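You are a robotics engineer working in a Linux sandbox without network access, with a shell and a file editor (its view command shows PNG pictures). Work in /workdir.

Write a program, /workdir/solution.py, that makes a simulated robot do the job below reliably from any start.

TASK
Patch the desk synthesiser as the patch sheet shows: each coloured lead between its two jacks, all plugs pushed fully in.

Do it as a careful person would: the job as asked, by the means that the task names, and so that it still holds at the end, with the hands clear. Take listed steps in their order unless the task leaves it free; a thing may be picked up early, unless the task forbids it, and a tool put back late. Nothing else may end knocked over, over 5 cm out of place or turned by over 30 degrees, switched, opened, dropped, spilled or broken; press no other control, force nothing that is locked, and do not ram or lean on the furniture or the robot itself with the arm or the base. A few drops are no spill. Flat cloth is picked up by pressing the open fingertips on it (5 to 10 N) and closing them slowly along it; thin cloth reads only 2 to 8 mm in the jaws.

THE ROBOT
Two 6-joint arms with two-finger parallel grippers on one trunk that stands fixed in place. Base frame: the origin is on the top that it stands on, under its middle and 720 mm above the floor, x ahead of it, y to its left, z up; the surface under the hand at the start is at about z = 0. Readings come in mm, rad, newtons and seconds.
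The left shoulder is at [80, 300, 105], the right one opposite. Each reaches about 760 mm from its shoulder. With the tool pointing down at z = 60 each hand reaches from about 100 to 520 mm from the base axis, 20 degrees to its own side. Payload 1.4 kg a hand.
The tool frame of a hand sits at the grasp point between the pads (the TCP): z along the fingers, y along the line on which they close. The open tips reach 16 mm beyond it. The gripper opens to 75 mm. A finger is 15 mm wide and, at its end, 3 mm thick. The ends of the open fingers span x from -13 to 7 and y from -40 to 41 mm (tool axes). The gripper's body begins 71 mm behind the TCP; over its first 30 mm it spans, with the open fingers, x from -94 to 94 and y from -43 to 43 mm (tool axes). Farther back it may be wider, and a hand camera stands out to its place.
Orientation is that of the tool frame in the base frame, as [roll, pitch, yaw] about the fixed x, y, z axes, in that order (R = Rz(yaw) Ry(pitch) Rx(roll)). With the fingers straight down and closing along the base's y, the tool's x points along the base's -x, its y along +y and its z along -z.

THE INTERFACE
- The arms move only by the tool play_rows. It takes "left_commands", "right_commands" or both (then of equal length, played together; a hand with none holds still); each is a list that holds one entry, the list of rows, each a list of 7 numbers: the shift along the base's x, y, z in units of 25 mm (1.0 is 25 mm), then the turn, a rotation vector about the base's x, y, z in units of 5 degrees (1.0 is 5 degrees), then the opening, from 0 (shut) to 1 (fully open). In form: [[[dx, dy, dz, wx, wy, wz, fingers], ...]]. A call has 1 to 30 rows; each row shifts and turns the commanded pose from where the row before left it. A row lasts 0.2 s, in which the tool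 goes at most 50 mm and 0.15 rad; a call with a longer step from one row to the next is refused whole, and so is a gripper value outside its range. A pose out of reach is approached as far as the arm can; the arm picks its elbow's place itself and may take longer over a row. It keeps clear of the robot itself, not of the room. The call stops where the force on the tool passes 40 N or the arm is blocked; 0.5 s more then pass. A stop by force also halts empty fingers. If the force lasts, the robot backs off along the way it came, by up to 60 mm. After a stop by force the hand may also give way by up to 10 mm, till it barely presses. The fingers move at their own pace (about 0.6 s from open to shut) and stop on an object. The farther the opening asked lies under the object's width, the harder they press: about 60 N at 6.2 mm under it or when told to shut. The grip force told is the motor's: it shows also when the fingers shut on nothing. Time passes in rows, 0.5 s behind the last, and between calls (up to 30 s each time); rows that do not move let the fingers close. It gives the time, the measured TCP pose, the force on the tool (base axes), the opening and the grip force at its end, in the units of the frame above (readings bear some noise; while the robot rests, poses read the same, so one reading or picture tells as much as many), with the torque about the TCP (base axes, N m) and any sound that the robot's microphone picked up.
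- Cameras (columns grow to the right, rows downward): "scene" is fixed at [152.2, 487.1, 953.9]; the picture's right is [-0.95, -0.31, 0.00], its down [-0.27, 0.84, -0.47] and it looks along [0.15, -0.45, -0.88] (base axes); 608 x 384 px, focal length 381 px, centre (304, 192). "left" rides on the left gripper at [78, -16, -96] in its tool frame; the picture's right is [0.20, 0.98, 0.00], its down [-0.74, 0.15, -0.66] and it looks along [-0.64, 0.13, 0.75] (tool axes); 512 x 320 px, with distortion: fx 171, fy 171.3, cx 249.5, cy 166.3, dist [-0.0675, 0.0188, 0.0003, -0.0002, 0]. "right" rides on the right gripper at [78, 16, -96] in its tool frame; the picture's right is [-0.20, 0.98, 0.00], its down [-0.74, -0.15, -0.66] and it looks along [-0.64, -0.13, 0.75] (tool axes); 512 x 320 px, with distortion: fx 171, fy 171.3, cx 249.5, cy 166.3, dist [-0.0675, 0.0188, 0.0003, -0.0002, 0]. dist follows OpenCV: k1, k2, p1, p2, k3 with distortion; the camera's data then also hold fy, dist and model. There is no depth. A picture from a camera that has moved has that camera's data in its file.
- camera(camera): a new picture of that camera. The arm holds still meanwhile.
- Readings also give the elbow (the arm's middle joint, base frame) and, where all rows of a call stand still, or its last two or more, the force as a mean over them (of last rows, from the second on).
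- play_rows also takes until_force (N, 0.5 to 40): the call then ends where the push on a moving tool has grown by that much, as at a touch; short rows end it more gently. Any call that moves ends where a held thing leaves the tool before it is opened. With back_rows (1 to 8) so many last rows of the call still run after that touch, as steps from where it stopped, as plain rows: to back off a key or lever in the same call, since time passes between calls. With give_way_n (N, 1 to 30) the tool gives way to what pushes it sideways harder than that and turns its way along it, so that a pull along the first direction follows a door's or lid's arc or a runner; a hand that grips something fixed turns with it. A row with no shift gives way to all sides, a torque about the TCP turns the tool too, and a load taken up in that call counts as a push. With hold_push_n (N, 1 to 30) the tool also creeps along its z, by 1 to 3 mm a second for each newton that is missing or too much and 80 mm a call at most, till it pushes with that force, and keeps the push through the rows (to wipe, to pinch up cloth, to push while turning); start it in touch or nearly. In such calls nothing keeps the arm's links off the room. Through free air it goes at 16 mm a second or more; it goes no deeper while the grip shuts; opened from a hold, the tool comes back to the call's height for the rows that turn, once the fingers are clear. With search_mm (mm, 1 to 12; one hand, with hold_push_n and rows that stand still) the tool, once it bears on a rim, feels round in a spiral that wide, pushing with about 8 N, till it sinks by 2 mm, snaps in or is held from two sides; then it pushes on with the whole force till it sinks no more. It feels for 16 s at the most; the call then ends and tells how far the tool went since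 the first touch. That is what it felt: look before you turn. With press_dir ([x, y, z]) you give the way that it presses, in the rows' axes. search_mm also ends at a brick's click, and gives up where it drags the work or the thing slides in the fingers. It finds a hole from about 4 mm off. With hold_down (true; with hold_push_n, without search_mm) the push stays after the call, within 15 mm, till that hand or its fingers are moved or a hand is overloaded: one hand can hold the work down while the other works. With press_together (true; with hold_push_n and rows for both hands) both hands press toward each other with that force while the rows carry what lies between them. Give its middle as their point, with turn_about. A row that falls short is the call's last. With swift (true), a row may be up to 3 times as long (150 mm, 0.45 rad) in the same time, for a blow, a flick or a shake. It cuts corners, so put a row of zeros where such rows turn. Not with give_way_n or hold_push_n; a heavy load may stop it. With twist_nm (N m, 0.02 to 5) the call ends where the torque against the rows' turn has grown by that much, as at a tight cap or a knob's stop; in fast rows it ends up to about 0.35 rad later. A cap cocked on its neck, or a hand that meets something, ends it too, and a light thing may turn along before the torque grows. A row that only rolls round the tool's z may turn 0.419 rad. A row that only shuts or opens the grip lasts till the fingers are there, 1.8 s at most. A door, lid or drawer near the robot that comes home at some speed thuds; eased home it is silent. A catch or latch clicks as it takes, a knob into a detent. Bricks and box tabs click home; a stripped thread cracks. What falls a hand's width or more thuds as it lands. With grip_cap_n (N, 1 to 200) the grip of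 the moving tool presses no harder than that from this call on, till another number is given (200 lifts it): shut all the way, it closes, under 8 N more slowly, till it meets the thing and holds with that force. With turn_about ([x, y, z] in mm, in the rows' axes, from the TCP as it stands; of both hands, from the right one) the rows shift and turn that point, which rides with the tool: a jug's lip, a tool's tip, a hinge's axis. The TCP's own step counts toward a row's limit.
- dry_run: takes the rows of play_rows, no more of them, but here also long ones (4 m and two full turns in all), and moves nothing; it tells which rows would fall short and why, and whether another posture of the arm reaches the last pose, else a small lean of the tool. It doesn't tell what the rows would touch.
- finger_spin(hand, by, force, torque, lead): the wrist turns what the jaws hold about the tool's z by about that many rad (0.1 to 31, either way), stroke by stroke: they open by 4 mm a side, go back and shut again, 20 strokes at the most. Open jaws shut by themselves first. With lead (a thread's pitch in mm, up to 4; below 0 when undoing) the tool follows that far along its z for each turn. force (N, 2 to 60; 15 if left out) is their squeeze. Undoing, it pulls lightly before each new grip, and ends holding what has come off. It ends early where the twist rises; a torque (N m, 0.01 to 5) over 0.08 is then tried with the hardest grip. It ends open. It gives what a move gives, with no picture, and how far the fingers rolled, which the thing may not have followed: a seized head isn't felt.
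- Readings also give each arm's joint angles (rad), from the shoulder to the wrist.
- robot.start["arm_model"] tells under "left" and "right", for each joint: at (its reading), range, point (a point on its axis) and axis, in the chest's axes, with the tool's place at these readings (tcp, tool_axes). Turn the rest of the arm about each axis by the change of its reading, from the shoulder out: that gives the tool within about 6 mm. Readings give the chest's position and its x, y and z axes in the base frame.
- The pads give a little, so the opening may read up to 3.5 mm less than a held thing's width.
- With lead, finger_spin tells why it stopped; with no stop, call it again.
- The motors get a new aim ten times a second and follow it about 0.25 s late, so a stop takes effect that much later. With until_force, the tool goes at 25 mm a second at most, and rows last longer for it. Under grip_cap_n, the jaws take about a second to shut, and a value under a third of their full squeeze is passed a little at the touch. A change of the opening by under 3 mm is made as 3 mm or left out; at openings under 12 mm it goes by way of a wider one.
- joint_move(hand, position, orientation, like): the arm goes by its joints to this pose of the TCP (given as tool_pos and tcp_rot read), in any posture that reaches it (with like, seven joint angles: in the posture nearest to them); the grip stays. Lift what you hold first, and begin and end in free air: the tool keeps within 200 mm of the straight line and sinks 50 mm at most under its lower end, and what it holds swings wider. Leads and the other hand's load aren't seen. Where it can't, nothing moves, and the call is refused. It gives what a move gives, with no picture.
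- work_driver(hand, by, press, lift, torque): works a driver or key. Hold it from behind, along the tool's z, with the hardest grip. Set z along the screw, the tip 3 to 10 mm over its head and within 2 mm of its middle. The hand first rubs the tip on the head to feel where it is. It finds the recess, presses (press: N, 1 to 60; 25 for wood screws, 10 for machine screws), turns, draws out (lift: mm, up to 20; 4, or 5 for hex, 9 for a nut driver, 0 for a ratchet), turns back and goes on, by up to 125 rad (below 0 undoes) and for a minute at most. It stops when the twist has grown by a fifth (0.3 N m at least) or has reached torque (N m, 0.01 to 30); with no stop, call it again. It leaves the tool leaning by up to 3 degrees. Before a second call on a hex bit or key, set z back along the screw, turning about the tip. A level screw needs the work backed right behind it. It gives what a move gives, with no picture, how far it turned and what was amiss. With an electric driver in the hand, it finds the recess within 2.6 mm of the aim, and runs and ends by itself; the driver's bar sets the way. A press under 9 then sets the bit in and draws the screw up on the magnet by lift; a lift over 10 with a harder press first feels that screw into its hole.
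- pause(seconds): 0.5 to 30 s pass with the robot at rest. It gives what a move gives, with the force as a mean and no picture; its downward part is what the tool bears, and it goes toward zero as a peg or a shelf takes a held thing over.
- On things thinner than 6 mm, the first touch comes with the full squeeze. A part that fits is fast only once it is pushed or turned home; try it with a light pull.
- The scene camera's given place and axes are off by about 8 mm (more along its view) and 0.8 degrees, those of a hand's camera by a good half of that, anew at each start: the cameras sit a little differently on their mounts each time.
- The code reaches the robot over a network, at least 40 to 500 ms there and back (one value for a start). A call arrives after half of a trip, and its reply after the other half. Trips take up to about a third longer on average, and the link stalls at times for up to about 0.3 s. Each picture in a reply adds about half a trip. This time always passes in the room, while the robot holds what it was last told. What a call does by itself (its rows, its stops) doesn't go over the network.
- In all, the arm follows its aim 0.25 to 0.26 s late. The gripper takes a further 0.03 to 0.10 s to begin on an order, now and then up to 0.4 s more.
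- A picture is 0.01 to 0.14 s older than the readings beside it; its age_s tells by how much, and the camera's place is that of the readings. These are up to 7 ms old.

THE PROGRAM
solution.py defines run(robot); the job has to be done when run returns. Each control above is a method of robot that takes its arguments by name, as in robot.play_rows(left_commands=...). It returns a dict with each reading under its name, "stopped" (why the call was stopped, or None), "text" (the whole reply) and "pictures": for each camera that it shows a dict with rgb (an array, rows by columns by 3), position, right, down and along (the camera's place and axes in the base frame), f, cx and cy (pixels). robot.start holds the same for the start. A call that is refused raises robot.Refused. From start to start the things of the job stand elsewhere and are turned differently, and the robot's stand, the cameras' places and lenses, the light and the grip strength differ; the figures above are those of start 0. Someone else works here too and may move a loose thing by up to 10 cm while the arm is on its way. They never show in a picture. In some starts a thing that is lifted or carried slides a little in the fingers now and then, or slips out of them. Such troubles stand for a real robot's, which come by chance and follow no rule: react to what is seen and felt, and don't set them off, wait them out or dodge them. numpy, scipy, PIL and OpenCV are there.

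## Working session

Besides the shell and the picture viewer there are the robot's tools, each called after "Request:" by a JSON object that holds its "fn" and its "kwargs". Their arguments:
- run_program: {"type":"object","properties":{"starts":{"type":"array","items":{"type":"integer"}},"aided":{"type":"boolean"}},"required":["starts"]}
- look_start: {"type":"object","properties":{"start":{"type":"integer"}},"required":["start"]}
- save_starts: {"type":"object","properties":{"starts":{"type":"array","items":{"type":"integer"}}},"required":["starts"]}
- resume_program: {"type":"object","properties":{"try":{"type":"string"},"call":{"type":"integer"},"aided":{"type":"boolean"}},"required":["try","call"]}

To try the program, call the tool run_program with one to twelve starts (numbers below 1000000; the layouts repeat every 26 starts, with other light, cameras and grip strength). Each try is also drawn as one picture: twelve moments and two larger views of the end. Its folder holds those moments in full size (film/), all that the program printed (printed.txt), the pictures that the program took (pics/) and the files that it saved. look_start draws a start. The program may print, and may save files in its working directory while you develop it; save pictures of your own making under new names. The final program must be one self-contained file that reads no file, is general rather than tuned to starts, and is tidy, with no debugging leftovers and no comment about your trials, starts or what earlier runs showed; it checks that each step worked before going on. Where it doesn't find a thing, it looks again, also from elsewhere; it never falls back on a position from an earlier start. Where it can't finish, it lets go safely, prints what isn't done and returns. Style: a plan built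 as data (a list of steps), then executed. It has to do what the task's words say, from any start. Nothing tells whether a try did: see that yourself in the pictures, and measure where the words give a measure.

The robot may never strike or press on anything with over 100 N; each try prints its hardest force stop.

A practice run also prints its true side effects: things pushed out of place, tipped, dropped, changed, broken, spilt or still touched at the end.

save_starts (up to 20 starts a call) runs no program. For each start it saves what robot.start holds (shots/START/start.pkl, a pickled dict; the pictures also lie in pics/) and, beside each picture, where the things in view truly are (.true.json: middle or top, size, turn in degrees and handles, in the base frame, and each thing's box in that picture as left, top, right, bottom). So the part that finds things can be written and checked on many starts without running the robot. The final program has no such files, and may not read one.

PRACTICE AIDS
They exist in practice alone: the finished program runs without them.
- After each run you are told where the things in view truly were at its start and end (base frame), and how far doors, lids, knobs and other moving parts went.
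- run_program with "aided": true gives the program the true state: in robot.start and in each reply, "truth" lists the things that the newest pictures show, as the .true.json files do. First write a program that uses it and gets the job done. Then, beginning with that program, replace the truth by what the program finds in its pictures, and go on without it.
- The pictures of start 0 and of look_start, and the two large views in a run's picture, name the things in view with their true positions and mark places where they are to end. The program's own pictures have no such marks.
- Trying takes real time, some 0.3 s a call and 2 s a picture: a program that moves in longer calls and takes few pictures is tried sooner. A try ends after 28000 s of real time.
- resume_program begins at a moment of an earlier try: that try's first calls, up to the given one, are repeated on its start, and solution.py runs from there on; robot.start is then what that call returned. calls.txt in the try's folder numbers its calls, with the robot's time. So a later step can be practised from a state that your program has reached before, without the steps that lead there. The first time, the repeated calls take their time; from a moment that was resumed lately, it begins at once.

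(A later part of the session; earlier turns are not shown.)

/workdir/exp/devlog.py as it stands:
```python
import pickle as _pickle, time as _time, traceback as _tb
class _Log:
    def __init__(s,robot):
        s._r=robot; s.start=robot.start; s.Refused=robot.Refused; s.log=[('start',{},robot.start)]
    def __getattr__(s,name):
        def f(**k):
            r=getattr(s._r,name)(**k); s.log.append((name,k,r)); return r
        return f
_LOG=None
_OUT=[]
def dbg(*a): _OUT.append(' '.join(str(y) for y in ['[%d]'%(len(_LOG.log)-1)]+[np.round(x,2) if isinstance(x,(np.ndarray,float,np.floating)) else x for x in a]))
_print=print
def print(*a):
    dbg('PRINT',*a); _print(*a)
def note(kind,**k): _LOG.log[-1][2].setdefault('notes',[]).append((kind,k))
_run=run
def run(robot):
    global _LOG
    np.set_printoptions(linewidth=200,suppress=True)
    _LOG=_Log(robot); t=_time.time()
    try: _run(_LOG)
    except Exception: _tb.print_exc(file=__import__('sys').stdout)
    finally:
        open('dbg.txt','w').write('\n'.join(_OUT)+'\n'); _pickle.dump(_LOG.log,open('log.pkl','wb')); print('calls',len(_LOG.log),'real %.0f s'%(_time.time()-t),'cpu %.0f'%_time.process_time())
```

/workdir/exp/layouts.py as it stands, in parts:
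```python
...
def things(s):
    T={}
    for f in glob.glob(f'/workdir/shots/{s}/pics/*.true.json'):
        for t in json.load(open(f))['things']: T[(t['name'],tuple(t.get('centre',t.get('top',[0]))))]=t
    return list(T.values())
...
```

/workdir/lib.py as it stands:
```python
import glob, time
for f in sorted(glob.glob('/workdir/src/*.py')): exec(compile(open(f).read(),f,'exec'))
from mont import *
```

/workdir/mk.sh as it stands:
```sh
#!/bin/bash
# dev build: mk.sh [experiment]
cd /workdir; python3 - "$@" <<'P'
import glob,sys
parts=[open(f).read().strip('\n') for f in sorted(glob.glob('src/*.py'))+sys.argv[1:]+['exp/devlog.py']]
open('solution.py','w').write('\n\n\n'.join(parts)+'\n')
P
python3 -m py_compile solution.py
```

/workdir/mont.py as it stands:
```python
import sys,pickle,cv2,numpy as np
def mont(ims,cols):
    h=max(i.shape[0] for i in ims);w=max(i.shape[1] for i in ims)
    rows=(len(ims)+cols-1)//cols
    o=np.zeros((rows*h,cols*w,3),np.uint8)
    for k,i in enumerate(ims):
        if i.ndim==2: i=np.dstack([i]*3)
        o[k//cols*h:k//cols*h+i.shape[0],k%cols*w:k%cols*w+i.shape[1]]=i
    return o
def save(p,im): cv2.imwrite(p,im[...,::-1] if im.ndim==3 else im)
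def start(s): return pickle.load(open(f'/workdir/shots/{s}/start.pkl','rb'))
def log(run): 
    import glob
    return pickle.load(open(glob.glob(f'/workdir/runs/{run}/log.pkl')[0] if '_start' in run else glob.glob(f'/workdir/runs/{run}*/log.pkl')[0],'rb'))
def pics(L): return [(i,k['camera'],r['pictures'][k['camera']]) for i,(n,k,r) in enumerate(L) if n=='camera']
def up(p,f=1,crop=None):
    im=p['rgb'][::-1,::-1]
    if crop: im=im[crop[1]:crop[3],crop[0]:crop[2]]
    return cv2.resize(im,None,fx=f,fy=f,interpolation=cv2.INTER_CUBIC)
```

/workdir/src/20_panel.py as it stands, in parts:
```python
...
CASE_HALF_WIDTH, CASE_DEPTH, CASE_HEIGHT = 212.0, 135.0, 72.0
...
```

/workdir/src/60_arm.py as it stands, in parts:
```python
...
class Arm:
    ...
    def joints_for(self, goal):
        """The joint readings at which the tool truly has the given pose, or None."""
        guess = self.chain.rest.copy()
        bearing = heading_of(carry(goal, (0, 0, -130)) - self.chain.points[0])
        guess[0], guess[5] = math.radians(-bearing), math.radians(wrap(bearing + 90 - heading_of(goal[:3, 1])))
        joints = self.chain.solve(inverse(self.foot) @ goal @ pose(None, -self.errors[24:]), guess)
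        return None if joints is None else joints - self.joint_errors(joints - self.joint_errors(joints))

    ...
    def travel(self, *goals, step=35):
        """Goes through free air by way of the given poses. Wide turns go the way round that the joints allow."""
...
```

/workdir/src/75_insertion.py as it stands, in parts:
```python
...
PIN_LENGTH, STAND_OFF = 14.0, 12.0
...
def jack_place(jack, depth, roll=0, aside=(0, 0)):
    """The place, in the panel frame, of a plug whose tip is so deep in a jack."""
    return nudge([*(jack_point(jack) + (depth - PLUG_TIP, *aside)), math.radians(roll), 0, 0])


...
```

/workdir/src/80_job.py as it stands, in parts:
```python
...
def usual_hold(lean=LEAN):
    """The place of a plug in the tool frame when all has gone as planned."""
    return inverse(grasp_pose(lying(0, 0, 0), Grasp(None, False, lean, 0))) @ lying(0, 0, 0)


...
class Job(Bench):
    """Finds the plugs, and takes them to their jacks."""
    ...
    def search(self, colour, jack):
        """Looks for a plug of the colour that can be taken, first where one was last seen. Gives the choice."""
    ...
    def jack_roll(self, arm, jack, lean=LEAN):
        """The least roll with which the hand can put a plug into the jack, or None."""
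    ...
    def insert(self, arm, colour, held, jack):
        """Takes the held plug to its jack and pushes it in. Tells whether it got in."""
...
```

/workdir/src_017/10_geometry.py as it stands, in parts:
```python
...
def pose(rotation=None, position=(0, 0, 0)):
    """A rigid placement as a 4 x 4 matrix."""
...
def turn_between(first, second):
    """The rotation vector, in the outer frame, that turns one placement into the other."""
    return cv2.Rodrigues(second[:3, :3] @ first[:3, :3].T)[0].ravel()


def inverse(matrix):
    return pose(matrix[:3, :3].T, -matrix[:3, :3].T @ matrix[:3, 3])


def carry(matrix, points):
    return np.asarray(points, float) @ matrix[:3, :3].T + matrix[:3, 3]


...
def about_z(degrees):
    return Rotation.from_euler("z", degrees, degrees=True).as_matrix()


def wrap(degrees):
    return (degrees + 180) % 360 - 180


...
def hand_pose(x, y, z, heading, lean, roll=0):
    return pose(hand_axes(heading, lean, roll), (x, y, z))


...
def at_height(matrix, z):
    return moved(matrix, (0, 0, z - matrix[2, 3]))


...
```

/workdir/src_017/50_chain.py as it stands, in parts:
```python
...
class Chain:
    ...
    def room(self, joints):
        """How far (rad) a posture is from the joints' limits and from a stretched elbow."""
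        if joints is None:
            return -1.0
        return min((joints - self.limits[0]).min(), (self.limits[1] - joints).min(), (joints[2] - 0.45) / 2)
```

View /workdir/tmp/a.png

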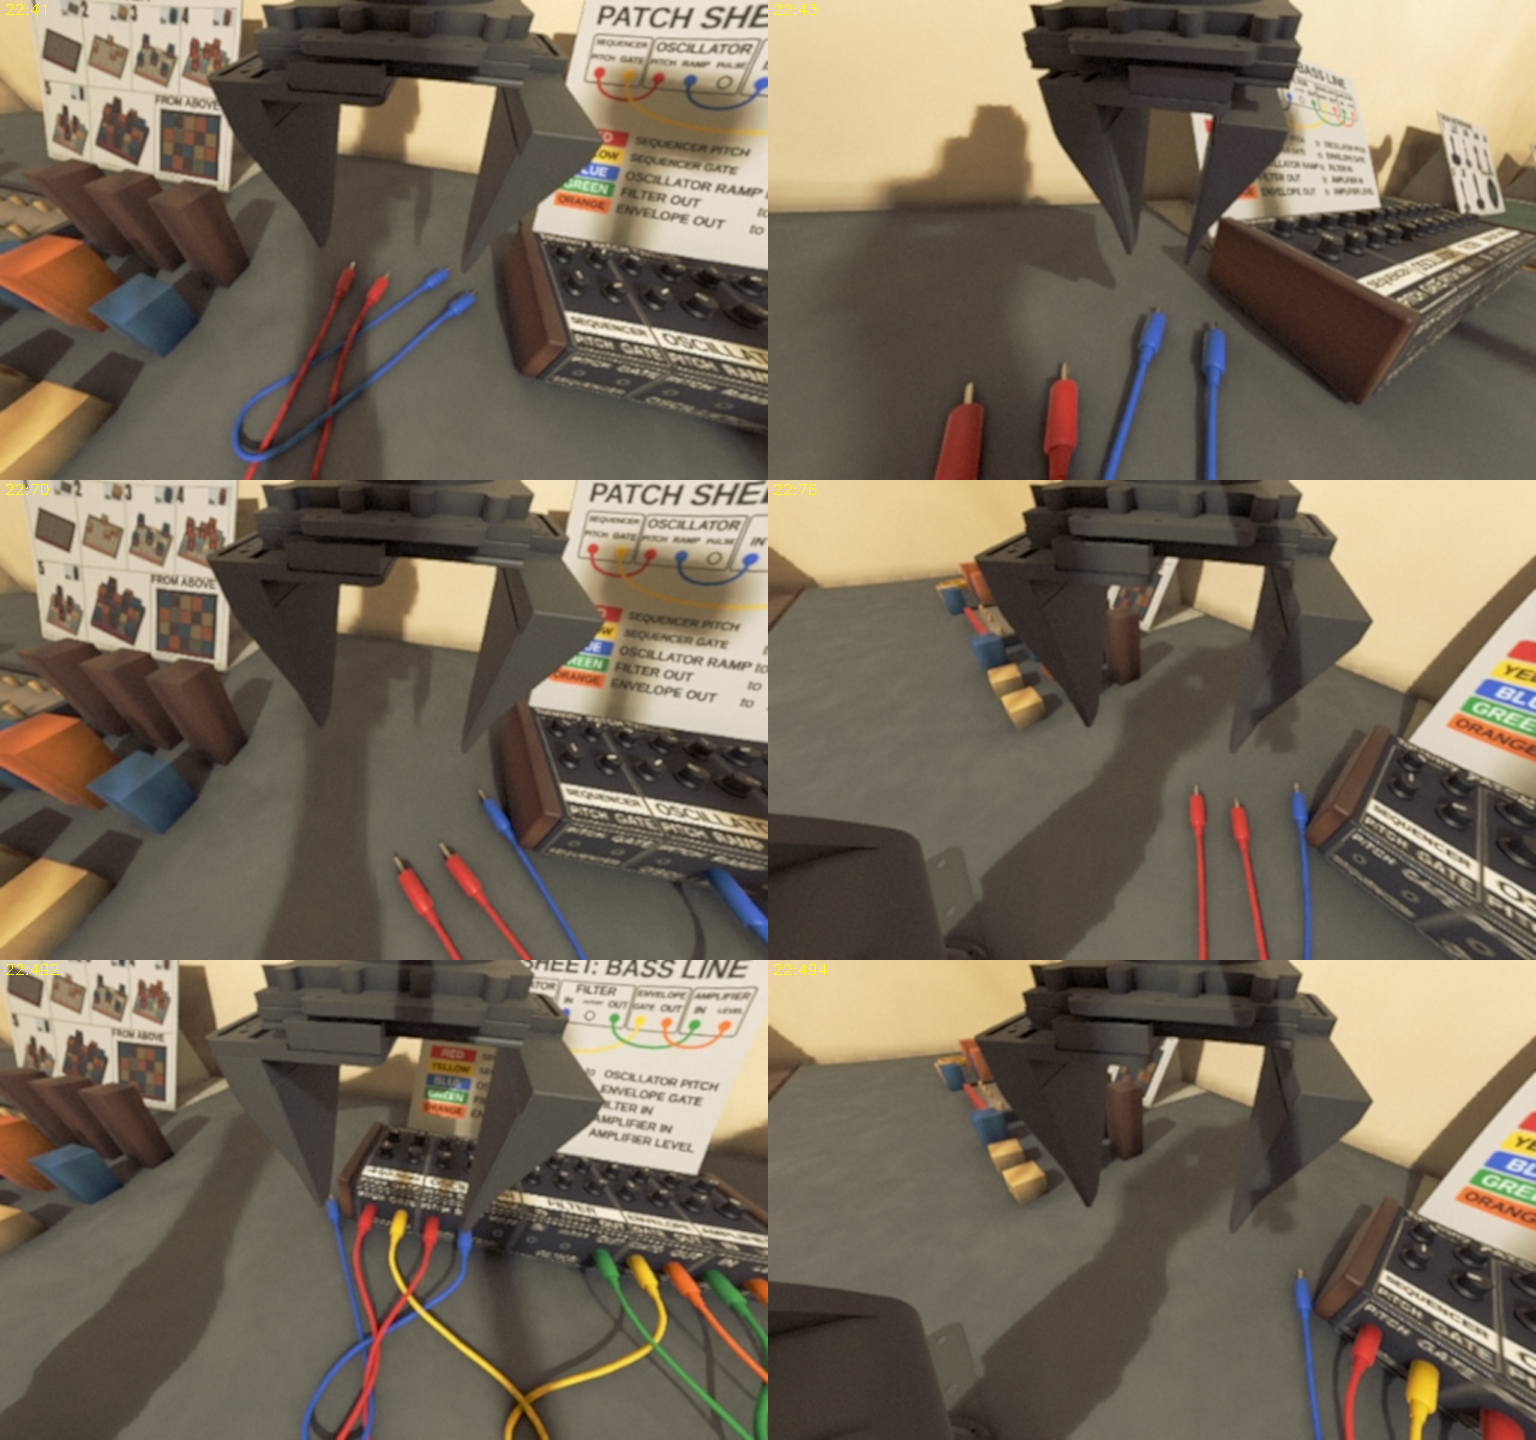

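```bash
cd /workdir; cat runs/018_start7/dbg.txt | cut -c1-200 | grep -v "sees$" | sed -n 18,400p | awk '/STEP red/{p=1} /STEP (blue|green|yellow|orange)/{p=0} p' | head -150
```

```text
[90] STEP red lead into SEQUENCER PITCH
[90] take red [322.55 480.64] -1.46 left (False, 28, 0) 4
[94] left sees r0.97/0.01(323,481,-1) r0.97/0.01(322,440,-2)
[96] touch 7 1.1 [-1.9 -0.6  9.8]
[97] down 0.96 0.04 [-0.27 -1.25  1.12] [ 0.04 -0.12  0.29] 1.1
[103] hold [0.37 0.36] 0.9 10.6
[104] aimed [0. 0.] [-5.99 -0.38 -0.76]
[105] press [15 16] [ 5.32  3.   -2.19] [-11.1  -0.8   3.4] 
[106] stuck [ 1.52  1.45 -3.14]
[107] press [0.59 0.  ] [-5.45  1.03 -1.55] [ 0.8 -1.2 -0.7] 
[109] aimed [0. 1.] [-5.05  0.44  0.67]
[110] press [15 16] [16.56  0.91  1.62] [-4.4  0.8 -4.7] snap
[111] press [13.86  0.  ] [13.88 -0.21  0.67] [ 2.9  0.4 -4.4] 
[114] seating 4 [ 0.62 -0.04] 0.96
[124] gripped 10.6 [-2.86 -0.   12.29] [-2.24  0.   12.82]
[125] press [ 9.38 -8.  ] [ 8.06  1.58 -0.6 ] [ 4.  -1.3  0. ] 
[126] press [  4.06 -12.  ] [-23.53  -0.94  -9.22] [1.2 4.5 0. ] pop
[127] press [-12.   0.] [-10.82  -1.94  -3.06] [1.6 6.1 0.1] 
[132] hold [-0.52 -0.1 ] 0.79 10.6
[133] PRINT red lead into SEQUENCER PITCH: the right arm was stopped: right hand out of reach, approached as far as the arm can
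[133] STEP red lead into SEQUENCER PITCH
[137] seating 0 [38.51 -3.22] 0.49
[139] seating 0 [-7.36  0.1 ] -0.38
[140] seating 0 [-7.43  0.15] -0.38
[144] left sees r0.95/0.30(246,378,23) r0.94/0.00(239,278,-17)
[144] take red [246.55 378.73] 23.4 left (False, 2, 0) None
[146] left sees r0.96/0.00(238,278,-16) r0.95/0.27(246,378,22)
[148] touch 7 1.55 [ 0.6  0.5 10.7]
[149] down 0.94 0.11 [ 1.89 -0.48  1.64] [ 0.23 -0.31  0.46] 1.55
[153] lay [249.81 435.62] 39.57
[160] left sees r0.96/0.02(251,435,38) r0.96/0.01(246,278,-32)
[160] take red [252.   435.58] 38.62 left (False, 28, 0) 4
[162] left sees r0.97/0.00(252,437,38)
[164] touch 7 0.48 [-3.2 -3.2 11.3]
[165] down 0.95 0.03 [0.57 0.32 0.51] [ 0.33 -0.21  0.32] 0.48
[171] hold [0.28 0.34] 0.89 10.6
[174] aimed [0. 0.] [-5.82  0.32  0.07]
[175] press [15 16] [16.86  1.02  1.23] [-5.1 -0.8 -2.8] snap
[176] press [14.16  0.  ] [14.9   0.68 -0.07] [-0.8  0.3 -4.4] 
[179] seating 4 [0.68 0.02] 0.96
[189] gripped 10.6 [-3.21  0.   10.74] [-2.24  0.   12.82]
[190] press [ 9.32 -8.  ] [ 8.2   1.66 -0.67] [ 3.5 -0.3 -0.8] 
[191] press [  4.2 -12. ] [-23.62   0.77  -8.62] [-0.2 -1.5 -0.9] pop
[192] press [-12.   0.] [-14.06  -0.73  -5.1 ] [0.  1.5 0.1] 
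[196] PRINT red lead into SEQUENCER PITCH: the right arm was stopped: right hand out of reach, approached as far as the arm can
[196] STEP red lead into SEQUENCER PITCH
[199] seating 0 [0.01 0.01] -0.38
[201] seating 0 [-1.19 -0.02] -0.37
[203] seating 0 [-1.23 -0.03] -0.36
[207] left sees r0.96/0.00(238,152,-18) r0.95/0.00(228,294,38)
[207] take red [238.13 152.92] -18.2 right (False, 28, 12) 0
[210] right sees r0.96/0.00(240,154,-18)
[212] touch 7 -1.04 [-0.9 -0.5  3.7]
[213] down 0.93 0.0 [-3.21 -0.06 -1.08] [-0.48  0.33 -0.99] -1.04
[216] touch 7 -0.62 [0.5 2.7 4.8]
[217] down 0.94 0.02 [-0.91 -0.23 -0.64] [ 0.15 -0.2   0.53] -0.62
[223] PRINT red lead into SEQUENCER PITCH: the right arm was stopped: right hand out of reach, approached as far as the arm can
[223] STEP red lead into OSCILLATOR PITCH
[229] left sees r0.90/0.44(234,292,60) r0.84/0.56(245,277,53)
[229] take red [234.78 292.65] 60.09 left (False, 28, 0) 2
[231] take red [245.71 277.12] 53.57 left (False, 28, -12) 2
[237] left sees r0.90/0.44(234,292,59) r0.86/0.56(245,277,53) r0.66/1.11(188,218,-149)
[237] take red [234.6  292.83] 59.49 left (False, 28, -12) 2
[239] left sees r0.66/0.32(190,231,-136)
[239] take red [245.48 277.14] 53.32 left (False, 21, -12) 2
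[245] left sees r0.90/0.45(234,292,59) r0.85/0.57(245,277,53) r0.65/1.09(189,219,-149)
[245] take red [234.48 292.79] 59.93 left (False, 28, 0) 2
[247] take red [245.76 277.52] 53.51 left (False, 28, -12) 2
[253] left sees r0.90/0.45(234,292,60) r0.85/0.56(245,277,53)
[253] take red [234.26 292.36] 60.15 left (False, 21, -12) 2
[255] left sees r0.72/0.54(235,293,60) r0.69/0.24(185,223,-135)
[257] touch 7 -1.96 [-3.3 -0.4 10.1]
[258] down 0.63 0.38 [ 0.16  0.05 -1.97] [-0.24 -0.1  -0.03] -1.96
[259] PRINT red lead into OSCILLATOR PITCH: the fingers closed to 21.9 mm, not on the red plug
[259] STEP red lead into OSCILLATOR PITCH
[263] left sees r0.77/0.48(230,293,62)
[265] left sees r0.76/0.40(239,279,73) r0.75/0.47(230,293,59)
[267] left sees r0.75/0.43(229,293,60) r0.74/0.40(237,275,70)
[286] PRINT red lead into OSCILLATOR PITCH: no red plug was found that a hand can take
[286] STEP red lead into OSCILLATOR PITCH
[289] left sees r0.77/0.48(231,293,62)
[291] left sees r0.76/0.40(239,279,73) r0.75/0.47(230,293,60)
[293] left sees r0.75/0.43(229,293,60) r0.73/0.40(237,275,70)
[312] PRINT red lead into OSCILLATOR PITCH: no red plug was found that a hand can take
[487] STEP red lead into SEQUENCER PITCH
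[489] seating 0 [19.04 -4.15] 0.0
[491] seating 0 [17.77 -5.35] -0.21
[492] seating 0 [17.2 -5.4] -0.22
[496] left sees r0.95/0.08(228,295,62) r0.93/0.20(245,274,48)
[496] take red [228.37 295.48] 62.23 left (False, 21, 0) 4
[498] left sees r0.95/0.23(228,296,62) r0.84/0.61(243,279,33)
[500] touch 7 -1.35 [-3.3 -0.5 10.5]
[501] down 0.74 0.38 [ 1.78  0.92 -1.34] [ 0.66 -0.21  1.59] -1.35
[507] hold [0.64 0.55] 0.88 10.6
[508] aimed [0. 0.] [-4.63  0.13  0.77]
[509] press [15 16] [18.21  1.44  0.3 ] [-6.9 -1.4 -0.9] snap
[510] press [15.51  0.  ] [15.42  1.11 -0.72] [-0.3  0.1 -1.6] 
[513] seating 4 [0.5  0.13] 0.96
[523] gripped 10.6 [-4.23  0.   11.37] [-2.24  0.   12.82]
[524] press [ 9.5 -8. ] [ 8.85  1.71 -0.44] [ 5.   1.9 -0.4] 
[525] press [  4.85 -12.  ] [-20.62  -0.88  -9.12] [1.2 0.2 0.1] pop
[526] press [-12.   0.] [-9.93 -1.96 -3.88] [0.5 2.2 0.2] 
[531] panel weak 0.26 5
[531] hold [-0.49 -0.27] 0.72 10.6
[532] aimed [0. 0.] [-6.05 -1.08  0.46]
[533] press [15 16] [21.51 -3.3   0.37] [-8.4  0.8  1.4] snap
[534] press [18.81  0.  ] [16.57 -1.48 -0.49] [-1.1 -2.   1.8] 
[537] seating 0 [ 0.63 -0.67] 0.85
[537] STEP red lead into OSCILLATOR PITCH
[541] left sees r0.70/0.26(254,279,48)
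[543] left sees r0.71/0.22(251,273,53)
[545] left sees r0.71/0.32(249,269,53)
[564] PRINT red lead into OSCILLATOR PITCH: no red plug was found that a hand can take
[564] STEP red lead into OSCILLATOR PITCH
[567] left sees r0.70/0.26(253,280,48)
[569] left sees r0.72/0.22(250,272,53)
[571] left sees r0.70/0.34(248,270,53)
[590] PRINT red lead into OSCILLATOR PITCH: no red plug was found that a hand can take
[590] STEP red lead into OSCILLATOR PITCH
[593] left sees r0.70/0.26(255,280,46)
[595] left sees r0.70/0.21(250,272,52)
[597] left sees r0.71/0.32(248,270,53)
[616] PRINT red lead into OSCILLATOR PITCH: no red plug was found that a hand can take
[616] STEP check all plugs
[619] seating 0 [ 0.39 -0.38] 0.89
[619] seating 1 [ 1.28 -0.32] 0.96
[621] seating 3 [ 0.43 -0.26] 0.92
[621] seating 5 [0.85 0.09] 0.92
[623] seating 7 [ 0.48 -0.29] 0.95
[623] seating 8 [0.3  0.33] 0.96
[627] seating 9 [ 0.79 -0.22] 0.95
[627] seating 10 [0.42 0.51] 0.94
[627] seating 11 [1.03 0.51] 0.96
[627] STEP clear the left hand
[628] STEP clear the right hand
[630] PRINT Not done: red lead into OSCILLATOR PITCH
```

View /workdir/runs/018_start7/film.png

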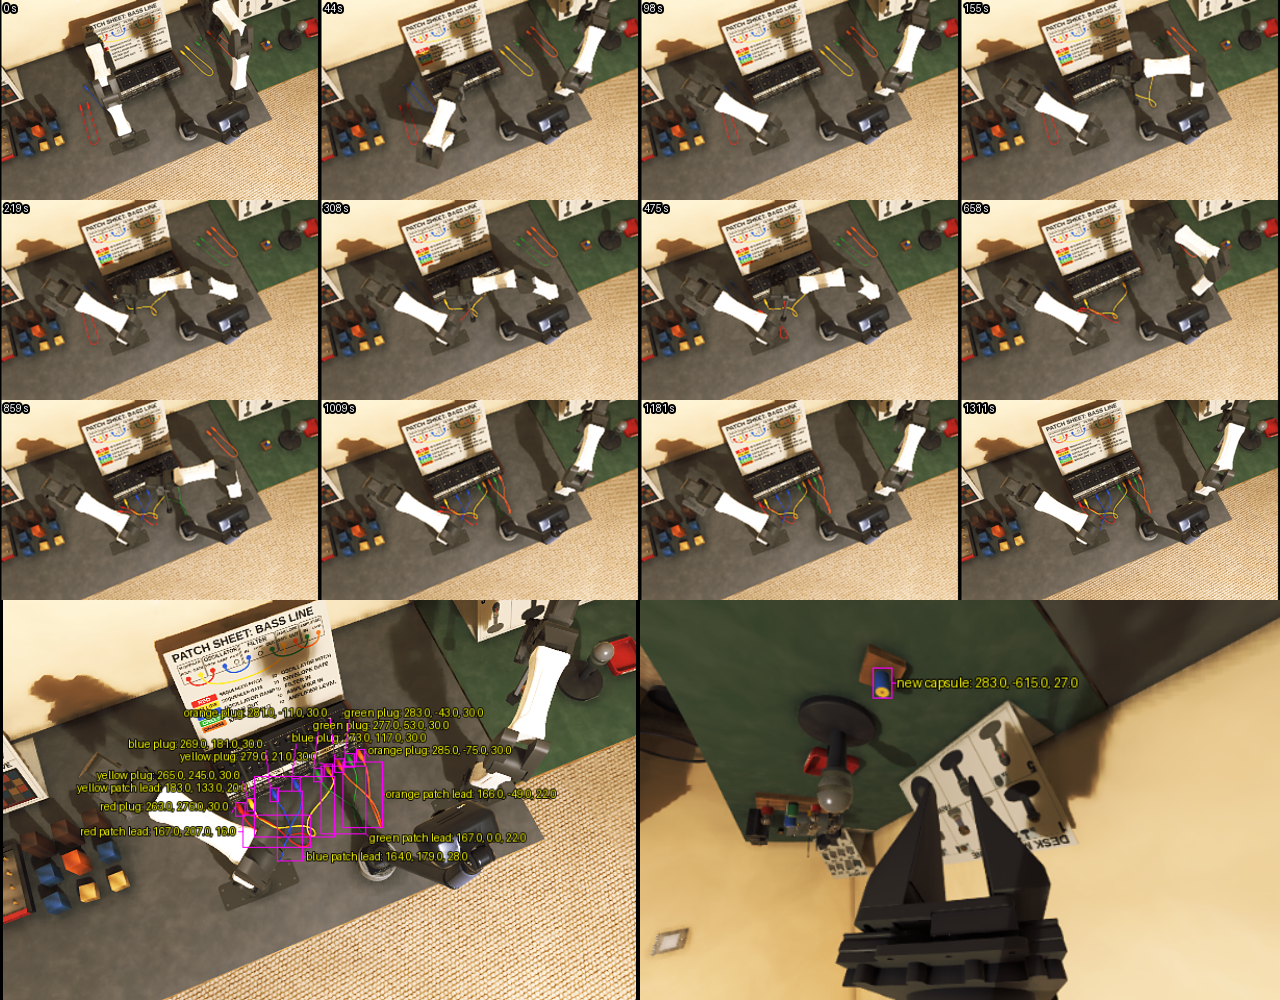

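```bash
cd /workdir; cat > exp/oor.py <<'E'
import sys; sys.path.insert(0,'/workdir')
from lib import *
L=log(sys.argv[1])
for i in map(int,sys.argv[2:]):
    n,k,r=L[i]
    print(i,n,[ (kk,np.round(np.array(v)[0].sum(0),2),len(v[0])) for kk,v in k.items() if 'comm' in kk])
    print('   ',r['text'][:900].replace('\n',' | '))
E
python3 exp/oor.py 018_start7 131 133 195 196 223 532 533; python3 -c "
import sys; sys.path.insert(0,'/workdir')
from lib import *
L=log('018_start7'); print(L[0][2]['arm_model']['right']['range'])"
```

```text
131 play_rows [('right_commands', array([-0.01,  0.12, -2.64,  0.08,  0.  ,  0.  ,  0.  ]), 7)]
    clock: 318.2 | left_tool_pos: [278.2, 485.2, 246.6] | left_tcp_rot: [-3.117, 0.611, -2.48] | left_wrist_force: [0.5, -0.1, 0.7] | left_mean force: [0.31, 0.12, -0.25] | left_moment: [0.01, 0.02, -0.01] | left_opening: 23.5 | left_grip_force: 0.1 | left_joint angles: [-0.733, -0.244, 0.0, 1.614, 1.161, 1.504, -0.058] | left_elbow: [28.1, 271.0, 360.9] | right_tool_pos: [228.5, 268.3, 48.1] | right_tcp_rot: [2.573, 0.421, 2.966] | right_wrist_force: [0.2, -0.1, -0.8] | right_mean force: [0.44, 0.69, 0.72] | right_moment: [-0.03, 0.03, 0.03] | right_opening: 10.6 | right_grip_force: 57.7 | right_joint angles: [1.297, 0.794, 0.0, 1.162, 0.548, 1.864, 1.25] | right_elbow: [115.9, -99.0, 289.8] | right joints allow a turn about the tool's z of: [0.0, -1.92] | chest position: [-0.0, -0.0, 105.0] | chest axes: [[1.0, 0.0, 0.0], [0.0, 1.0, 0.0], [0.0, 0.0, 1.0]]
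133 play_rows [('right_commands', array([ 0.22,  0.14, -0.22,  0.03,  0.06,  0.03,  0.  ]), 4)]
    clock: 320.3 | left_tool_pos: [278.2, 485.2, 246.6] | left_tcp_rot: [-3.117, 0.611, -2.48] | left_wrist_force: [0.6, -0.1, 0.1] | left_moment: [0.04, -0.01, -0.03] | left_opening: 23.5 | left_grip_force: 0.0 | left_joint angles: [-0.733, -0.244, 0.0, 1.614, 1.161, 1.504, -0.058] | left_elbow: [28.1, 271.0, 360.9] | right_tool_pos: [229.0, 268.6, 46.9] | right_tcp_rot: [2.569, 0.415, 2.965] | right_wrist_force: [-0.6, 0.5, -0.2] | right_moment: [-0.03, -0.01, 0.0] | right_opening: 10.6 | right_grip_force: 57.6 | right_joint angles: [1.293, 0.796, 0.0, 1.166, 0.541, 1.859, 1.251] | right_elbow: [116.9, -99.1, 289.9] | right hand out of reach, approached as far as the arm can: row 2 (row 2: the arm would meet the other arm; short by 4.0 mm and 0.0 rad) | right joints allow a turn about the tool's z of: [0.0, -1.92] | chest position: [-0.0, -0.0, 105.0] | chest axes: [[1.0, 0.0, 0.0], [0.0, 1.0, 0.0], [0.0, 0.0, 1.0]]
195 camera []
    taken
196 play_rows [('right_commands', array([ 0.  ,  0.12, -2.69,  0.08,  0.01, -0.02,  0.  ]), 7)]
    clock: 445.3 | left_tool_pos: [278.4, 484.2, 246.3] | left_tcp_rot: [-3.117, 0.611, -2.48] | left_wrist_force: [-1.0, -0.2, -0.5] | left_moment: [0.04, -0.02, -0.01] | left_opening: 23.7 | left_grip_force: 0.1 | left_joint angles: [-0.728, -0.244, 0.0, 1.616, 1.161, 1.508, -0.056] | left_elbow: [27.1, 271.0, 361.0] | right_tool_pos: [227.8, 270.8, 53.7] | right_tcp_rot: [2.576, 0.417, 2.967] | right_wrist_force: [1.1, 3.8, 0.3] | right_moment: [-0.09, 0.02, 0.03] | right_opening: 10.6 | right_grip_force: 57.6 | right_joint angles: [1.299, 0.803, 0.0, 1.124, 0.581, 1.862, 1.253] | right_elbow: [116.0, -98.0, 289.0] | right hand out of reach,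 approached as far as the arm can: row 5 (row 5: the arm would meet the other arm; short by 11.0 mm and 0.0 rad) | right joints allow a turn about the tool's z of: [0.0, -1.92] | chest position: [-0.0, -0.0, 105.0] | chest axes: [[1.0, 0.0, 0.0], [0.0, 1.0, 0.0], [0.0, 0.0, 1.0]]
223 play_rows [('right_commands', array([ 0.02,  0.11, -2.5 ,  0.09,  0.03, -0.01,  0.  ]), 7)]
    clock: 497.3 | left_tool_pos: [280.2, 485.4, 247.6] | left_tcp_rot: [-3.114, 0.613, -2.482] | left_wrist_force: [-0.1, 0.1, -1.7] | left_moment: [0.02, -0.03, 0.02] | left_opening: 75.0 | left_grip_force: 0.0 | left_joint angles: [-0.731, -0.237, 0.0, 1.606, 1.162, 1.503, -0.058] | left_elbow: [29.0, 272.0, 361.9] | right_tool_pos: [226.7, 269.0, 55.9] | right_tcp_rot: [2.565, 0.429, 2.951] | right_wrist_force: [0.6, 2.2, 1.1] | right_moment: [-0.06, -0.02, 0.02] | right_opening: 10.6 | right_grip_force: 57.5 | right_joint angles: [1.304, 0.785, 0.0, 1.15, 0.564, 1.883, 1.262] | right_elbow: [114.0, -101.0, 292.2] | right hand out of reach, approached as far as the arm can: row 5 (row 5: the arm would meet the other arm; short by 10.0 mm and 0.0 rad) | right joints allow a turn about the tool's z of: [0.0, -1.92] | chest position: [-0.0, -0.0, 105.0] | chest axes: [[1.0, 0.0, 0.0], [0.0, 1.0, 0.0], [0.0, 0.0, 1.0]]
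532 play_rows [('right_commands', array([ 0.08,  0.08, -0.07,  0.03, -0.1 , -0.01,  0.  ]), 3)]
    clock: 1109.6 | left_tool_pos: [280.8, 483.0, 254.5] | left_tcp_rot: [-3.11, 0.644, -2.494] | left_wrist_force: [-0.2, -0.4, 0.6] | left_mean force: [-0.12, -0.09, -0.74] | left_moment: [-0.04, 0.01, 0.01] | left_opening: 23.7 | left_grip_force: 0.1 | left_joint angles: [-0.73, -0.257, 0.0, 1.604, 1.154, 1.491, -0.066] | left_elbow: [25.2, 269.1, 359.8] | right_tool_pos: [231.6, 270.2, 42.2] | right_tcp_rot: [2.568, 0.405, 2.977] | right_wrist_force: [0.1, 0.0, 0.2] | right_mean force: [0.83, 2.06, 0.11] | right_moment: [0.0, 0.0, 0.03] | right_opening: 10.6 | right_grip_force: 57.3 | right_joint angles: [1.285, 0.808, 0.0, 1.164, 0.525, 1.836, 1.239] | right_elbow: [120.0, -97.9, 288.0] | right joints allow a turn about the tool's z of: [0.0, -2.094] | chest position: [-0.0, -0.0, 105.0] | chest axes: [[1.0, 0.0, 0.0], [0.0, 1.0, 0.0], [0.0, 0.0, 1.0]] | stops so far: 1, the hardest at 40 N
533 play_rows [('right_commands', array([ 3.4 , -0.2 ,  0.7 ,  0.46, -1.7 , -1.87,  0.  ]), 27)]
    clock: 1115.9 | left_tool_pos: [280.8, 483.1, 254.6] | left_tcp_rot: [-3.11, 0.644, -2.494] | left_wrist_force: [0.1, -0.8, -1.4] | left_mean force: [-0.21, -0.36, -0.45] | left_moment: [-0.01, 0.0, -0.01] | left_opening: 23.7 | left_grip_force: 0.2 | left_joint angles: [-0.73, -0.257, 0.0, 1.604, 1.154, 1.491, -0.066] | left_elbow: [25.2, 269.1, 359.8] | right_tool_pos: [258.7, 270.9, 40.7] | right_tcp_rot: [2.578, 0.445, 2.958] | right_wrist_force: [-8.4, 0.8, 1.4] | right_mean force: [-7.35, 0.92, 1.12] | right_moment: [-0.08, 0.06, 0.06] | right_opening: 10.6 | right_grip_force: 57.8 | right_joint angles: [1.25, 0.852, 0.0, 1.094, 0.546, 1.861, 1.203] | right_elbow: [129.0, -92.9, 279.1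] | right joints allow a turn about the tool's z of: [0.698, -3.316] | chest position: [-0.0, -0.0, 105.0] | chest axes: [[1.0, 0.0, 0.0], [0.0, 1.0, 0.0], [0.0, 0.0, 1.0]] | heard: snap | stops so far: 1, the hardest at 40 N
[[-2.58309, 3.01942], [-1.53589, 2.05949], [0.0, 0.0], [0.03491, 3.05433], [-1.53589, 1.53589], [0.03491, 3.10669], [-2.05949, 2.05949]]
```

```bash
cd /workdir; cat exp/layouts.py; cat exp/dry.py; timeout 500 python3 exp/layouts.py
```

```text
import sys; sys.path.insert(0,'/workdir')
from lib import *
import json,glob
def things(s):
    T={}
    for f in glob.glob(f'/workdir/shots/{s}/pics/*.true.json'):
        for t in json.load(open(f))['things']: T[(t['name'],tuple(t.get('centre',t.get('top',[0]))))]=t
    return list(T.values())
if __name__=='__main__':
  ims=[]
  col={'red':(255,0,0),'yellow':(200,200,0),'blue':(0,0,255),'green':(0,160,0),'orange':(255,128,0)}
  names=set()
  for s in range(26):
    im=np.full((230,380,3),255,np.uint8)
    P=lambda x,y:(int(190-y*.3),int(225-x*.3))
    for t in things(s):
        names.add(t['name'])
        c=t['centre'];n=t['name']
        if 'plug' in n:
            a=np.radians(t['yaw']+90);d=np.array([np.cos(a),np.sin(a)])*25
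            cv2.line(im,P(*(c[:2]-d)),P(*(c[:2]+d*.5)),col[n.split()[0]],3)
        elif 'lead' in n: cv2.polylines(im,[np.array([P(*p[:2]) for p in t['corners']])],True,col[n.split()[0]],1)
        elif 'size' in t:
            a=np.radians(t['yaw']);u=np.array([np.cos(a),np.sin(a)])*t['size'][0]/2;v=np.array([-np.sin(a),np.cos(a)])*t['size'][1]/2
            cv2.polylines(im,[np.array([P(*(c[:2]+i*u+j*v)) for i,j in((1,1),(1,-1),(-1,-1),(-1,1))])],True,(0,0,0),1)
        if s in(1,2) and 'sheet' in n: print(t)
    cv2.circle(im,P(80,300),10,(0,0,0));cv2.circle(im,P(80,-300),10,(0,0,0));cv2.putText(im,str(s),(5,220),0,.6,(0,0,0))
    ims.append(im)
  save('tmp/a.png',mont(ims,4)); print(names)
def run(robot):
    import re
    a=Arm(robot,'right')
    def at(x,y,z,head,lean,roll=0): return pose(hand_axes(head,lean,roll),(x,y,z))
    a.travel(at(330,-300,120,0,20))
    first=True
    for z,lean,head,roll in ((16,28,0,0),(38,28,0,0),(90,28,0,0),(38,15,0,0),(16,5,0,0),(90,10,0,0),(38,28,0,25),(16,28,-60,0),(150,28,0,0)):
        out=[]
        for y in (-380,-340,-300,-260,-220,-180,-140,-60):
            g=at(290,y,z,head,lean,roll)
            rows=[[*((g[:3,3]-a.aim[:3,3])/25).tolist(),*(np.degrees(turn_between(a.aim,g))/5).tolist(),1.0]]+[[-6/25,0,0,0,0,0,1.0]]*29
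            r=robot.dry_run(right_commands=[rows])
            if first: print(r); first=False
            m=re.search(r'rows? (\d+)',r['text'])
            out.append(290-6*(int(m.group(1))-1) if m else None)
        print(z,lean,head,roll,out)
    r=robot.dry_run(right_commands=[[[0,0,1,0,0,0,1.0]]]); print(r)
{'new capsule', 'red patch lead', 'orange plug', 'red plug', 'yellow patch lead', 'orange patch lead', 'green patch lead', 'blue plug', 'desk synthesiser', 'yellow plug', 'blue patch lead', 'diffuser block', 'green plug'}
```

```bash
cd /workdir; cat > exp/jacks.py <<'E'
import sys; sys.path.insert(0,'/workdir')
from lib import *
sys.path.insert(0,'/workdir/exp')
from layouts import things
class R: pass
for s in range(26):
    r=R(); r.start=start(s)
    job=Job(r)
    t=[t for t in things(s) if t['name']=='desk synthesiser'][0]
    yaw=wrap(t['yaw']+90) if abs(wrap(t['yaw']+90))<45 else wrap(t['yaw']-90) if abs(wrap(t['yaw']-90))<45 else wrap(t['yaw'])
    c=np.array(t['centre'][:2]); d=np.array([np.cos(np.radians(yaw)),np.sin(np.radians(yaw))])
    job.panel=pose(about_z(yaw),(*(c-d*CASE_DEPTH/2+d*2),0))
    out=[]
    for j in (0,1,2,3,8,9,10,11):
        x=''
        for a in job.arms:
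            roll=job.jack_roll(a,j)
            if roll is not None:
                g=job.panel@jack_place(j,-STAND_OFF,roll)@inverse(usual_hold())
                cam=carry(g@a.told_mount,(0,0,0))
                dm=min(math.hypot(*(cam-b.chain.points[0])[:2]) for b in job.arms)
                x+='%s%d'%(a.side[0],roll)+('(%d)'%dm if dm<110 else '')
        out.append('%d:%-14s'%(j,x))
    print('%2d'%s,np.round(job.panel[:2,3]),'%5.1f'%yaw,*out)
E
python3 exp/jacks.py
```

```text
Traceback (most recent call last):
  File "/workdir/exp/jacks.py", line 9, in <module>
    t=[t for t in things(s) if t['name']=='desk synthesiser'][0]
      ~~~~~~~~~~~~~~~~~~~~~~~~~~~~~~~~~~~~~~~~~~~~~~~~~~~~~~~^^^
IndexError: list index out of range
```

```bash
cd /workdir; sed -i "s/    t=\[t for t in things(s) if t\['name'\]=='desk synthesiser'\]\[0\]/    t=[t for t in things(s) if t['name']=='desk synthesiser']\n    if not t: print(s,'none'); continue\n    t=t[0]/" exp/jacks.py; python3 exp/jacks.py; grep -h " cal " runs/01[78]_start*/dbg.txt | head -0; for d in runs/01[4-8]_start*; do echo $d $(grep " cal " $d/dbg.txt | tail -1 | sed 's/.*\[//'); done
```

```text
0 none
1 none
 2 [387.  39.]  -1.0 0:l0r30          1:l0r20          2:l0r10          3:l0r10          8:l0r0           9:l0r0           10:l0r0           11:l-10r0        
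3 none
4 none
5 none
 6 [345.  87.]   6.0 0:l0r30          1:l0r20          2:l0r20          3:l0r10          8:l0r0           9:l0r0           10:l0r0           11:l0r0          
 7 [286. 103.]   3.0 0:r30(72)        1:l10(106)r20(88) 2:l0r20          3:l0r10          8:l0r0           9:l0r0           10:l0r0           11:l0r0          
8 none
9 none
10 [344. 113.] -10.0 0:l0             1:l0             2:l0r30          3:l0r20          8:l0r0           9:l0r0           10:l0r0           11:l0r0          
11 none
12 [357.  47.]   1.0 0:l0r20          1:l0r20          2:l0r10          3:l0r0           8:l0r0           9:l0r0           10:l0r0           11:l0r0          
13 none
14 none
15 none
16 none
17 none
18 none
19 none
20 none
21 none
22 none
23 none
24 [354.  54.]   3.0 0:l0r20          1:l0r20          2:l0r10          3:l0r0           8:l0r0           9:l0r0           10:l0r0           11:l0r0          
25 none
runs/014_start2 385.62 39.24 0. 0. 0. -0.83]
runs/014_start24 356.87 53.66 0. 0. 0. 3.18]
runs/014_start7 282.69 107.11 0. 0. 0. 3.81]
runs/015_start3
runs/016_start3 357.55 -48.6 0. 0. 0. -3.08]
runs/017_start1 385.9 -97.18 0. 0. 0. -0.33]
runs/017_start10 337.43 114.09 0. 0. 0. -10.17]
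runs/017_start12 365.06 41.42 0. 0. 0. 0.35]
runs/017_start18 326.2 -57.86 0. 0. 0. -5.58]
runs/017_start21 319.33 -60.71 0. 0. 0. 1.9 ]
runs/017_start22 329.26 5.05 0. 0. 0. 2.29]
runs/017_start23 338.23 -93.62 0. 0. 0. -7.51]
runs/017_start24 356.73 53.81 0. 0. 0. 3.16]
runs/017_start5 349.74 -2.26 0. 0. 0. -5.04]
runs/017_start6 332.39 84.86 0. 0. 0. 5.78]
runs/017_start7 281.98 107.84 0. 0. 0. 3.94]
runs/017_start9 318.1 -97.42 0. 0. 0. 3.54]
runs/018_start1 385.74 -96.94 0. 0. 0. -0.44]
runs/018_start10 337.76 114.01 0. 0. 0. -10.19]
runs/018_start11 345.68 -36.18 0. 0. 0. 0.61]
runs/018_start12 365.75 41.32 0. 0. 0. 0.35]
runs/018_start14 312.71 13.28 0. 0. 0. -3.69]
runs/018_start15 296.72 -17.62 0. 0. 0. 8.6 ]
runs/018_start16 336.24 -12.43 0. 0. 0. 0.04]
runs/018_start21 318.93 -60.75 0. 0. 0. 1.94]
runs/018_start22 330.29 5.46 0. 0. 0. 2.34]
runs/018_start24 356.34 53.97 0. 0. 0. 3.08]
runs/018_start7 282.32 107.07 0. 0. 0. 3.92]
runs/018_start9 318.57 -97.39 0. 0. 0. 3.51]
```

```bash
cd /workdir; cat > exp/dry2.py <<'E'
def run(robot):
    import re
    job=Job(robot); job.panel=pose(about_z(3.9),(282,107,0))
    l,a=job.arms
    job.park(l); job.park(a)
    a.fingers=11
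    a.travel(hand_pose(250,100,130,0,28))
    for name,park in (('42',hand_pose(265,490,240,40,35)),('15',hand_pose(340,370,300,15,35)),('70',hand_pose(170,550,240,70,35)),('42far',hand_pose(330,530,240,42,35))):
        l.travel(park)
        for lean in (28,21):
            for roll in (20,30,40,50):
                g=job.panel@jack_place(0,20,roll)@inverse(usual_hold(lean))
                g0=at_height(g,130)
                d=job.panel[:3,0]
                rows=[[*((g0[:3,3]-a.aim[:3,3])/25).tolist(),*(np.degrees(turn_between(a.aim,g0))/5).tolist(),0.15],[*((g[:3,3]-g0[:3,3])/25).tolist(),0,0,0,0.15]]+[[*(-2*d/25).tolist(),0,0,0,0.15]]*28
                r=robot.dry_run(right_commands=[rows])
                m=re.search(r'rows? (\d+)',r['text'])
                k=int(m.group(1)) if m else None
                depth=20-2*(k-2) if k else -36
                gg=job.panel@jack_place(0,depth,roll)@inverse(usual_hold(lean))
                cam=carry(gg@a.told_mount,(0,0,0))-l.chain.points[0]
                print(name,lean,roll,'depth',depth,'cam',np.round(cam),round(math.hypot(*cam[:2])),'room %.2f'%a.chain.room(a.joints_for(gg)),r['text'][:110].replace('\n',' '))
E
./mk.sh exp/dry2.py
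```

```text
(no output)
```

Request:
{"fn": "run_program", "kwargs": {"starts": [7], "aided": true}}

```text
start 7: the program ran to its end; ended at 36 s after 41 calls; force stops 0; side effects: none; picture: runs/019_start7/film.png
truly, at the start (base frame, mm): red patch lead middle [206.0, 460.0, 3.0]; red plug middle [329.0, 475.0, 6.0], turned -92.0 degrees; red plug middle [328.0, 435.0, 6.0], turned -92.0 degrees; yellow patch lead middle [322.0, -218.0, 3.0]; yellow plug middle [428.0, -154.0, 6.0], turned -68.0 degrees; yellow plug middle [443.0, -191.0, 6.0], turned -68.0 degrees; blue patch lead middle [319.0, 357.0, 3.0]; blue plug middle [429.0, 416.0, 6.0], turned -71.0 degrees; blue plug middle [442.0, 378.0, 6.0], turned -71.0 degrees; green patch lead middle [345.0, -326.0, 3.0]; green plug middle [448.0, -257.0, 6.0], turned -65.0 degrees; green plug middle [464.0, -293.0, 6.0], turned -65.0 degrees; orange patch lead middle [376.0, -403.0, 3.0]; orange plug middle [488.0, -348.0, 6.0], turned -73.0 degrees; orange plug middle [499.0, -386.0, 6.0], turned -73.0 degrees; desk synthesiser middle [351.0, 106.0, 36.0], turned -87.0 degrees
truly, at the end (base frame, mm): red patch lead middle [206.0, 460.0, 3.0]; red plug middle [329.0, 475.0, 6.0], turned -92.0 degrees; red plug middle [328.0, 435.0, 6.0], turned -92.0 degrees; yellow patch lead middle [322.0, -218.0, 3.0]; yellow plug middle [428.0, -154.0, 6.0], turned -68.0 degrees; yellow plug middle [443.0, -191.0, 6.0], turned -68.0 degrees; blue patch lead middle [319.0, 357.0, 3.0]; blue plug middle [429.0, 416.0, 6.0], turned -71.0 degrees; blue plug middle [442.0, 378.0, 6.0], turned -71.0 degrees; green patch lead middle [345.0, -326.0, 3.0]; green plug middle [448.0, -257.0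, 6.0], turned -65.0 degrees; green plug middle [464.0, -293.0, 6.0], turned -65.0 degrees; orange patch lead middle [376.0, -403.0, 3.0]; orange plug middle [488.0, -348.0, 6.0], turned -73.0 degrees; orange plug middle [499.0, -386.0, 6.0], turned -73.0 degrees; desk synthesiser middle [351.0, 106.0, 36.0], turned -87.0 degrees
29, 30 (row 26: the arm would meet the other arm; short by 4.0 mm
15 21 20 depth 22 cam [ 90. -35.  39.] 97 room -1.00 right hand would fall short: row 1, 2, 11, 12, 13, 14, 15, 16, 17, 18, 19, 20, 21, 22, 23, 24, 25, 26, 27, 28,
15 21 30 depth -6 cam [ 63. -49.  37.] 80 room 0.31 right hand would fall short: row 15, 16, 17, 18, 19, 20, 21, 22, 23, 24, 25, 26, 27, 28, 29, 30 (row 15: the a
15 21 40 depth -32 cam [ 38. -63.  32.] 73 room 0.50 right hand would fall short: row 28, 29, 30 (row 28: the arm would meet the other arm; short by 4.0 mm and 0.0
15 21 50 depth -36 cam [ 35. -74.  25.] 82 room 0.62 every row is in reach
70 28 20 depth 22 cam [ 85. -30.  26.] 90 room 0.01 right hand would fall short: row 1, 2, 7, 8, 9, 10, 11, 12, 13, 14, 15, 16, 17, 18, 19, 20, 21, 22, 23, 24, 25
70 28 30 depth -36 cam [ 28. -45.  25.] 52 room 0.38 every row is in reach
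70 28 40 depth -36 cam [ 28. -54.  21.] 61 room 0.53 every row is in reach
70 28 50 depth -36 cam [ 29. -64.  16.] 70 room 0.63 every row is in reach
70 21 20 depth 22 cam [ 90. -35.  39.] 97 room -1.00 right hand would fall short: row 1, 2, 24, 25, 26, 27, 28, 29, 30 (row 1: joint 4 at its end (1 is at the shou
70 21 30 depth -36 cam [ 33. -51.  37.] 61 room 0.35 every row is in reach
70 21 40 depth -36 cam [ 34. -63.  32.] 72 room 0.51 every row is in reach
70 21 50 depth -36 cam [ 35. -74.  25.] 82 room 0.62 every row is in reach
42far 28 20 depth 22 cam [ 85. -30.  26.] 90 room 0.01 right hand would fall short: row 1, 2, 4, 5, 6, 7, 8, 9, 10, 11, 12, 13, 14, 15, 16, 17, 18, 19, 20, 21, 22, 2
42far 28 30 depth 8 cam [ 71. -42.  25.] 83 room 0.33 right hand would fall short: row 8, 9, 10, 11, 12, 13, 14, 15, 16, 17, 18, 19, 20, 21, 22, 23, 24, 25, 26, 27,
42far 28 40 depth -22 cam [ 42. -54.  21.] 68 room 0.51 right hand would fall short: row 23, 24, 25, 26, 27, 28, 29, 30 (row 23: the arm would meet the other arm; sho
42far 28 50 depth -36 cam [ 29. -64.  16.] 70 room 0.63 every row is in reach
42far 21 20 depth 22 cam [ 90. -35.  39.] 97 room -1.00 right hand would fall short: row 1, 2, 10, 11, 12, 13, 14, 15, 16, 17, 18, 19, 20, 21, 22, 23, 24, 25, 26, 27,
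42far 21 30 depth -26 cam [ 43. -50.  37.] 66 room 0.34 right hand would fall short: row 25, 26, 27 (row 25: the arm would meet the other arm; short by 3.0 mm and 0.0
42far 21 40 depth -36 cam [ 34. -63.  32.] 72 room 0.51 every row is in reach
42far 21 50 depth -36 cam [ 35. -74.  25.] 82 room 0.62 every row is in reach
calls 42 real 43 s cpu 1
```

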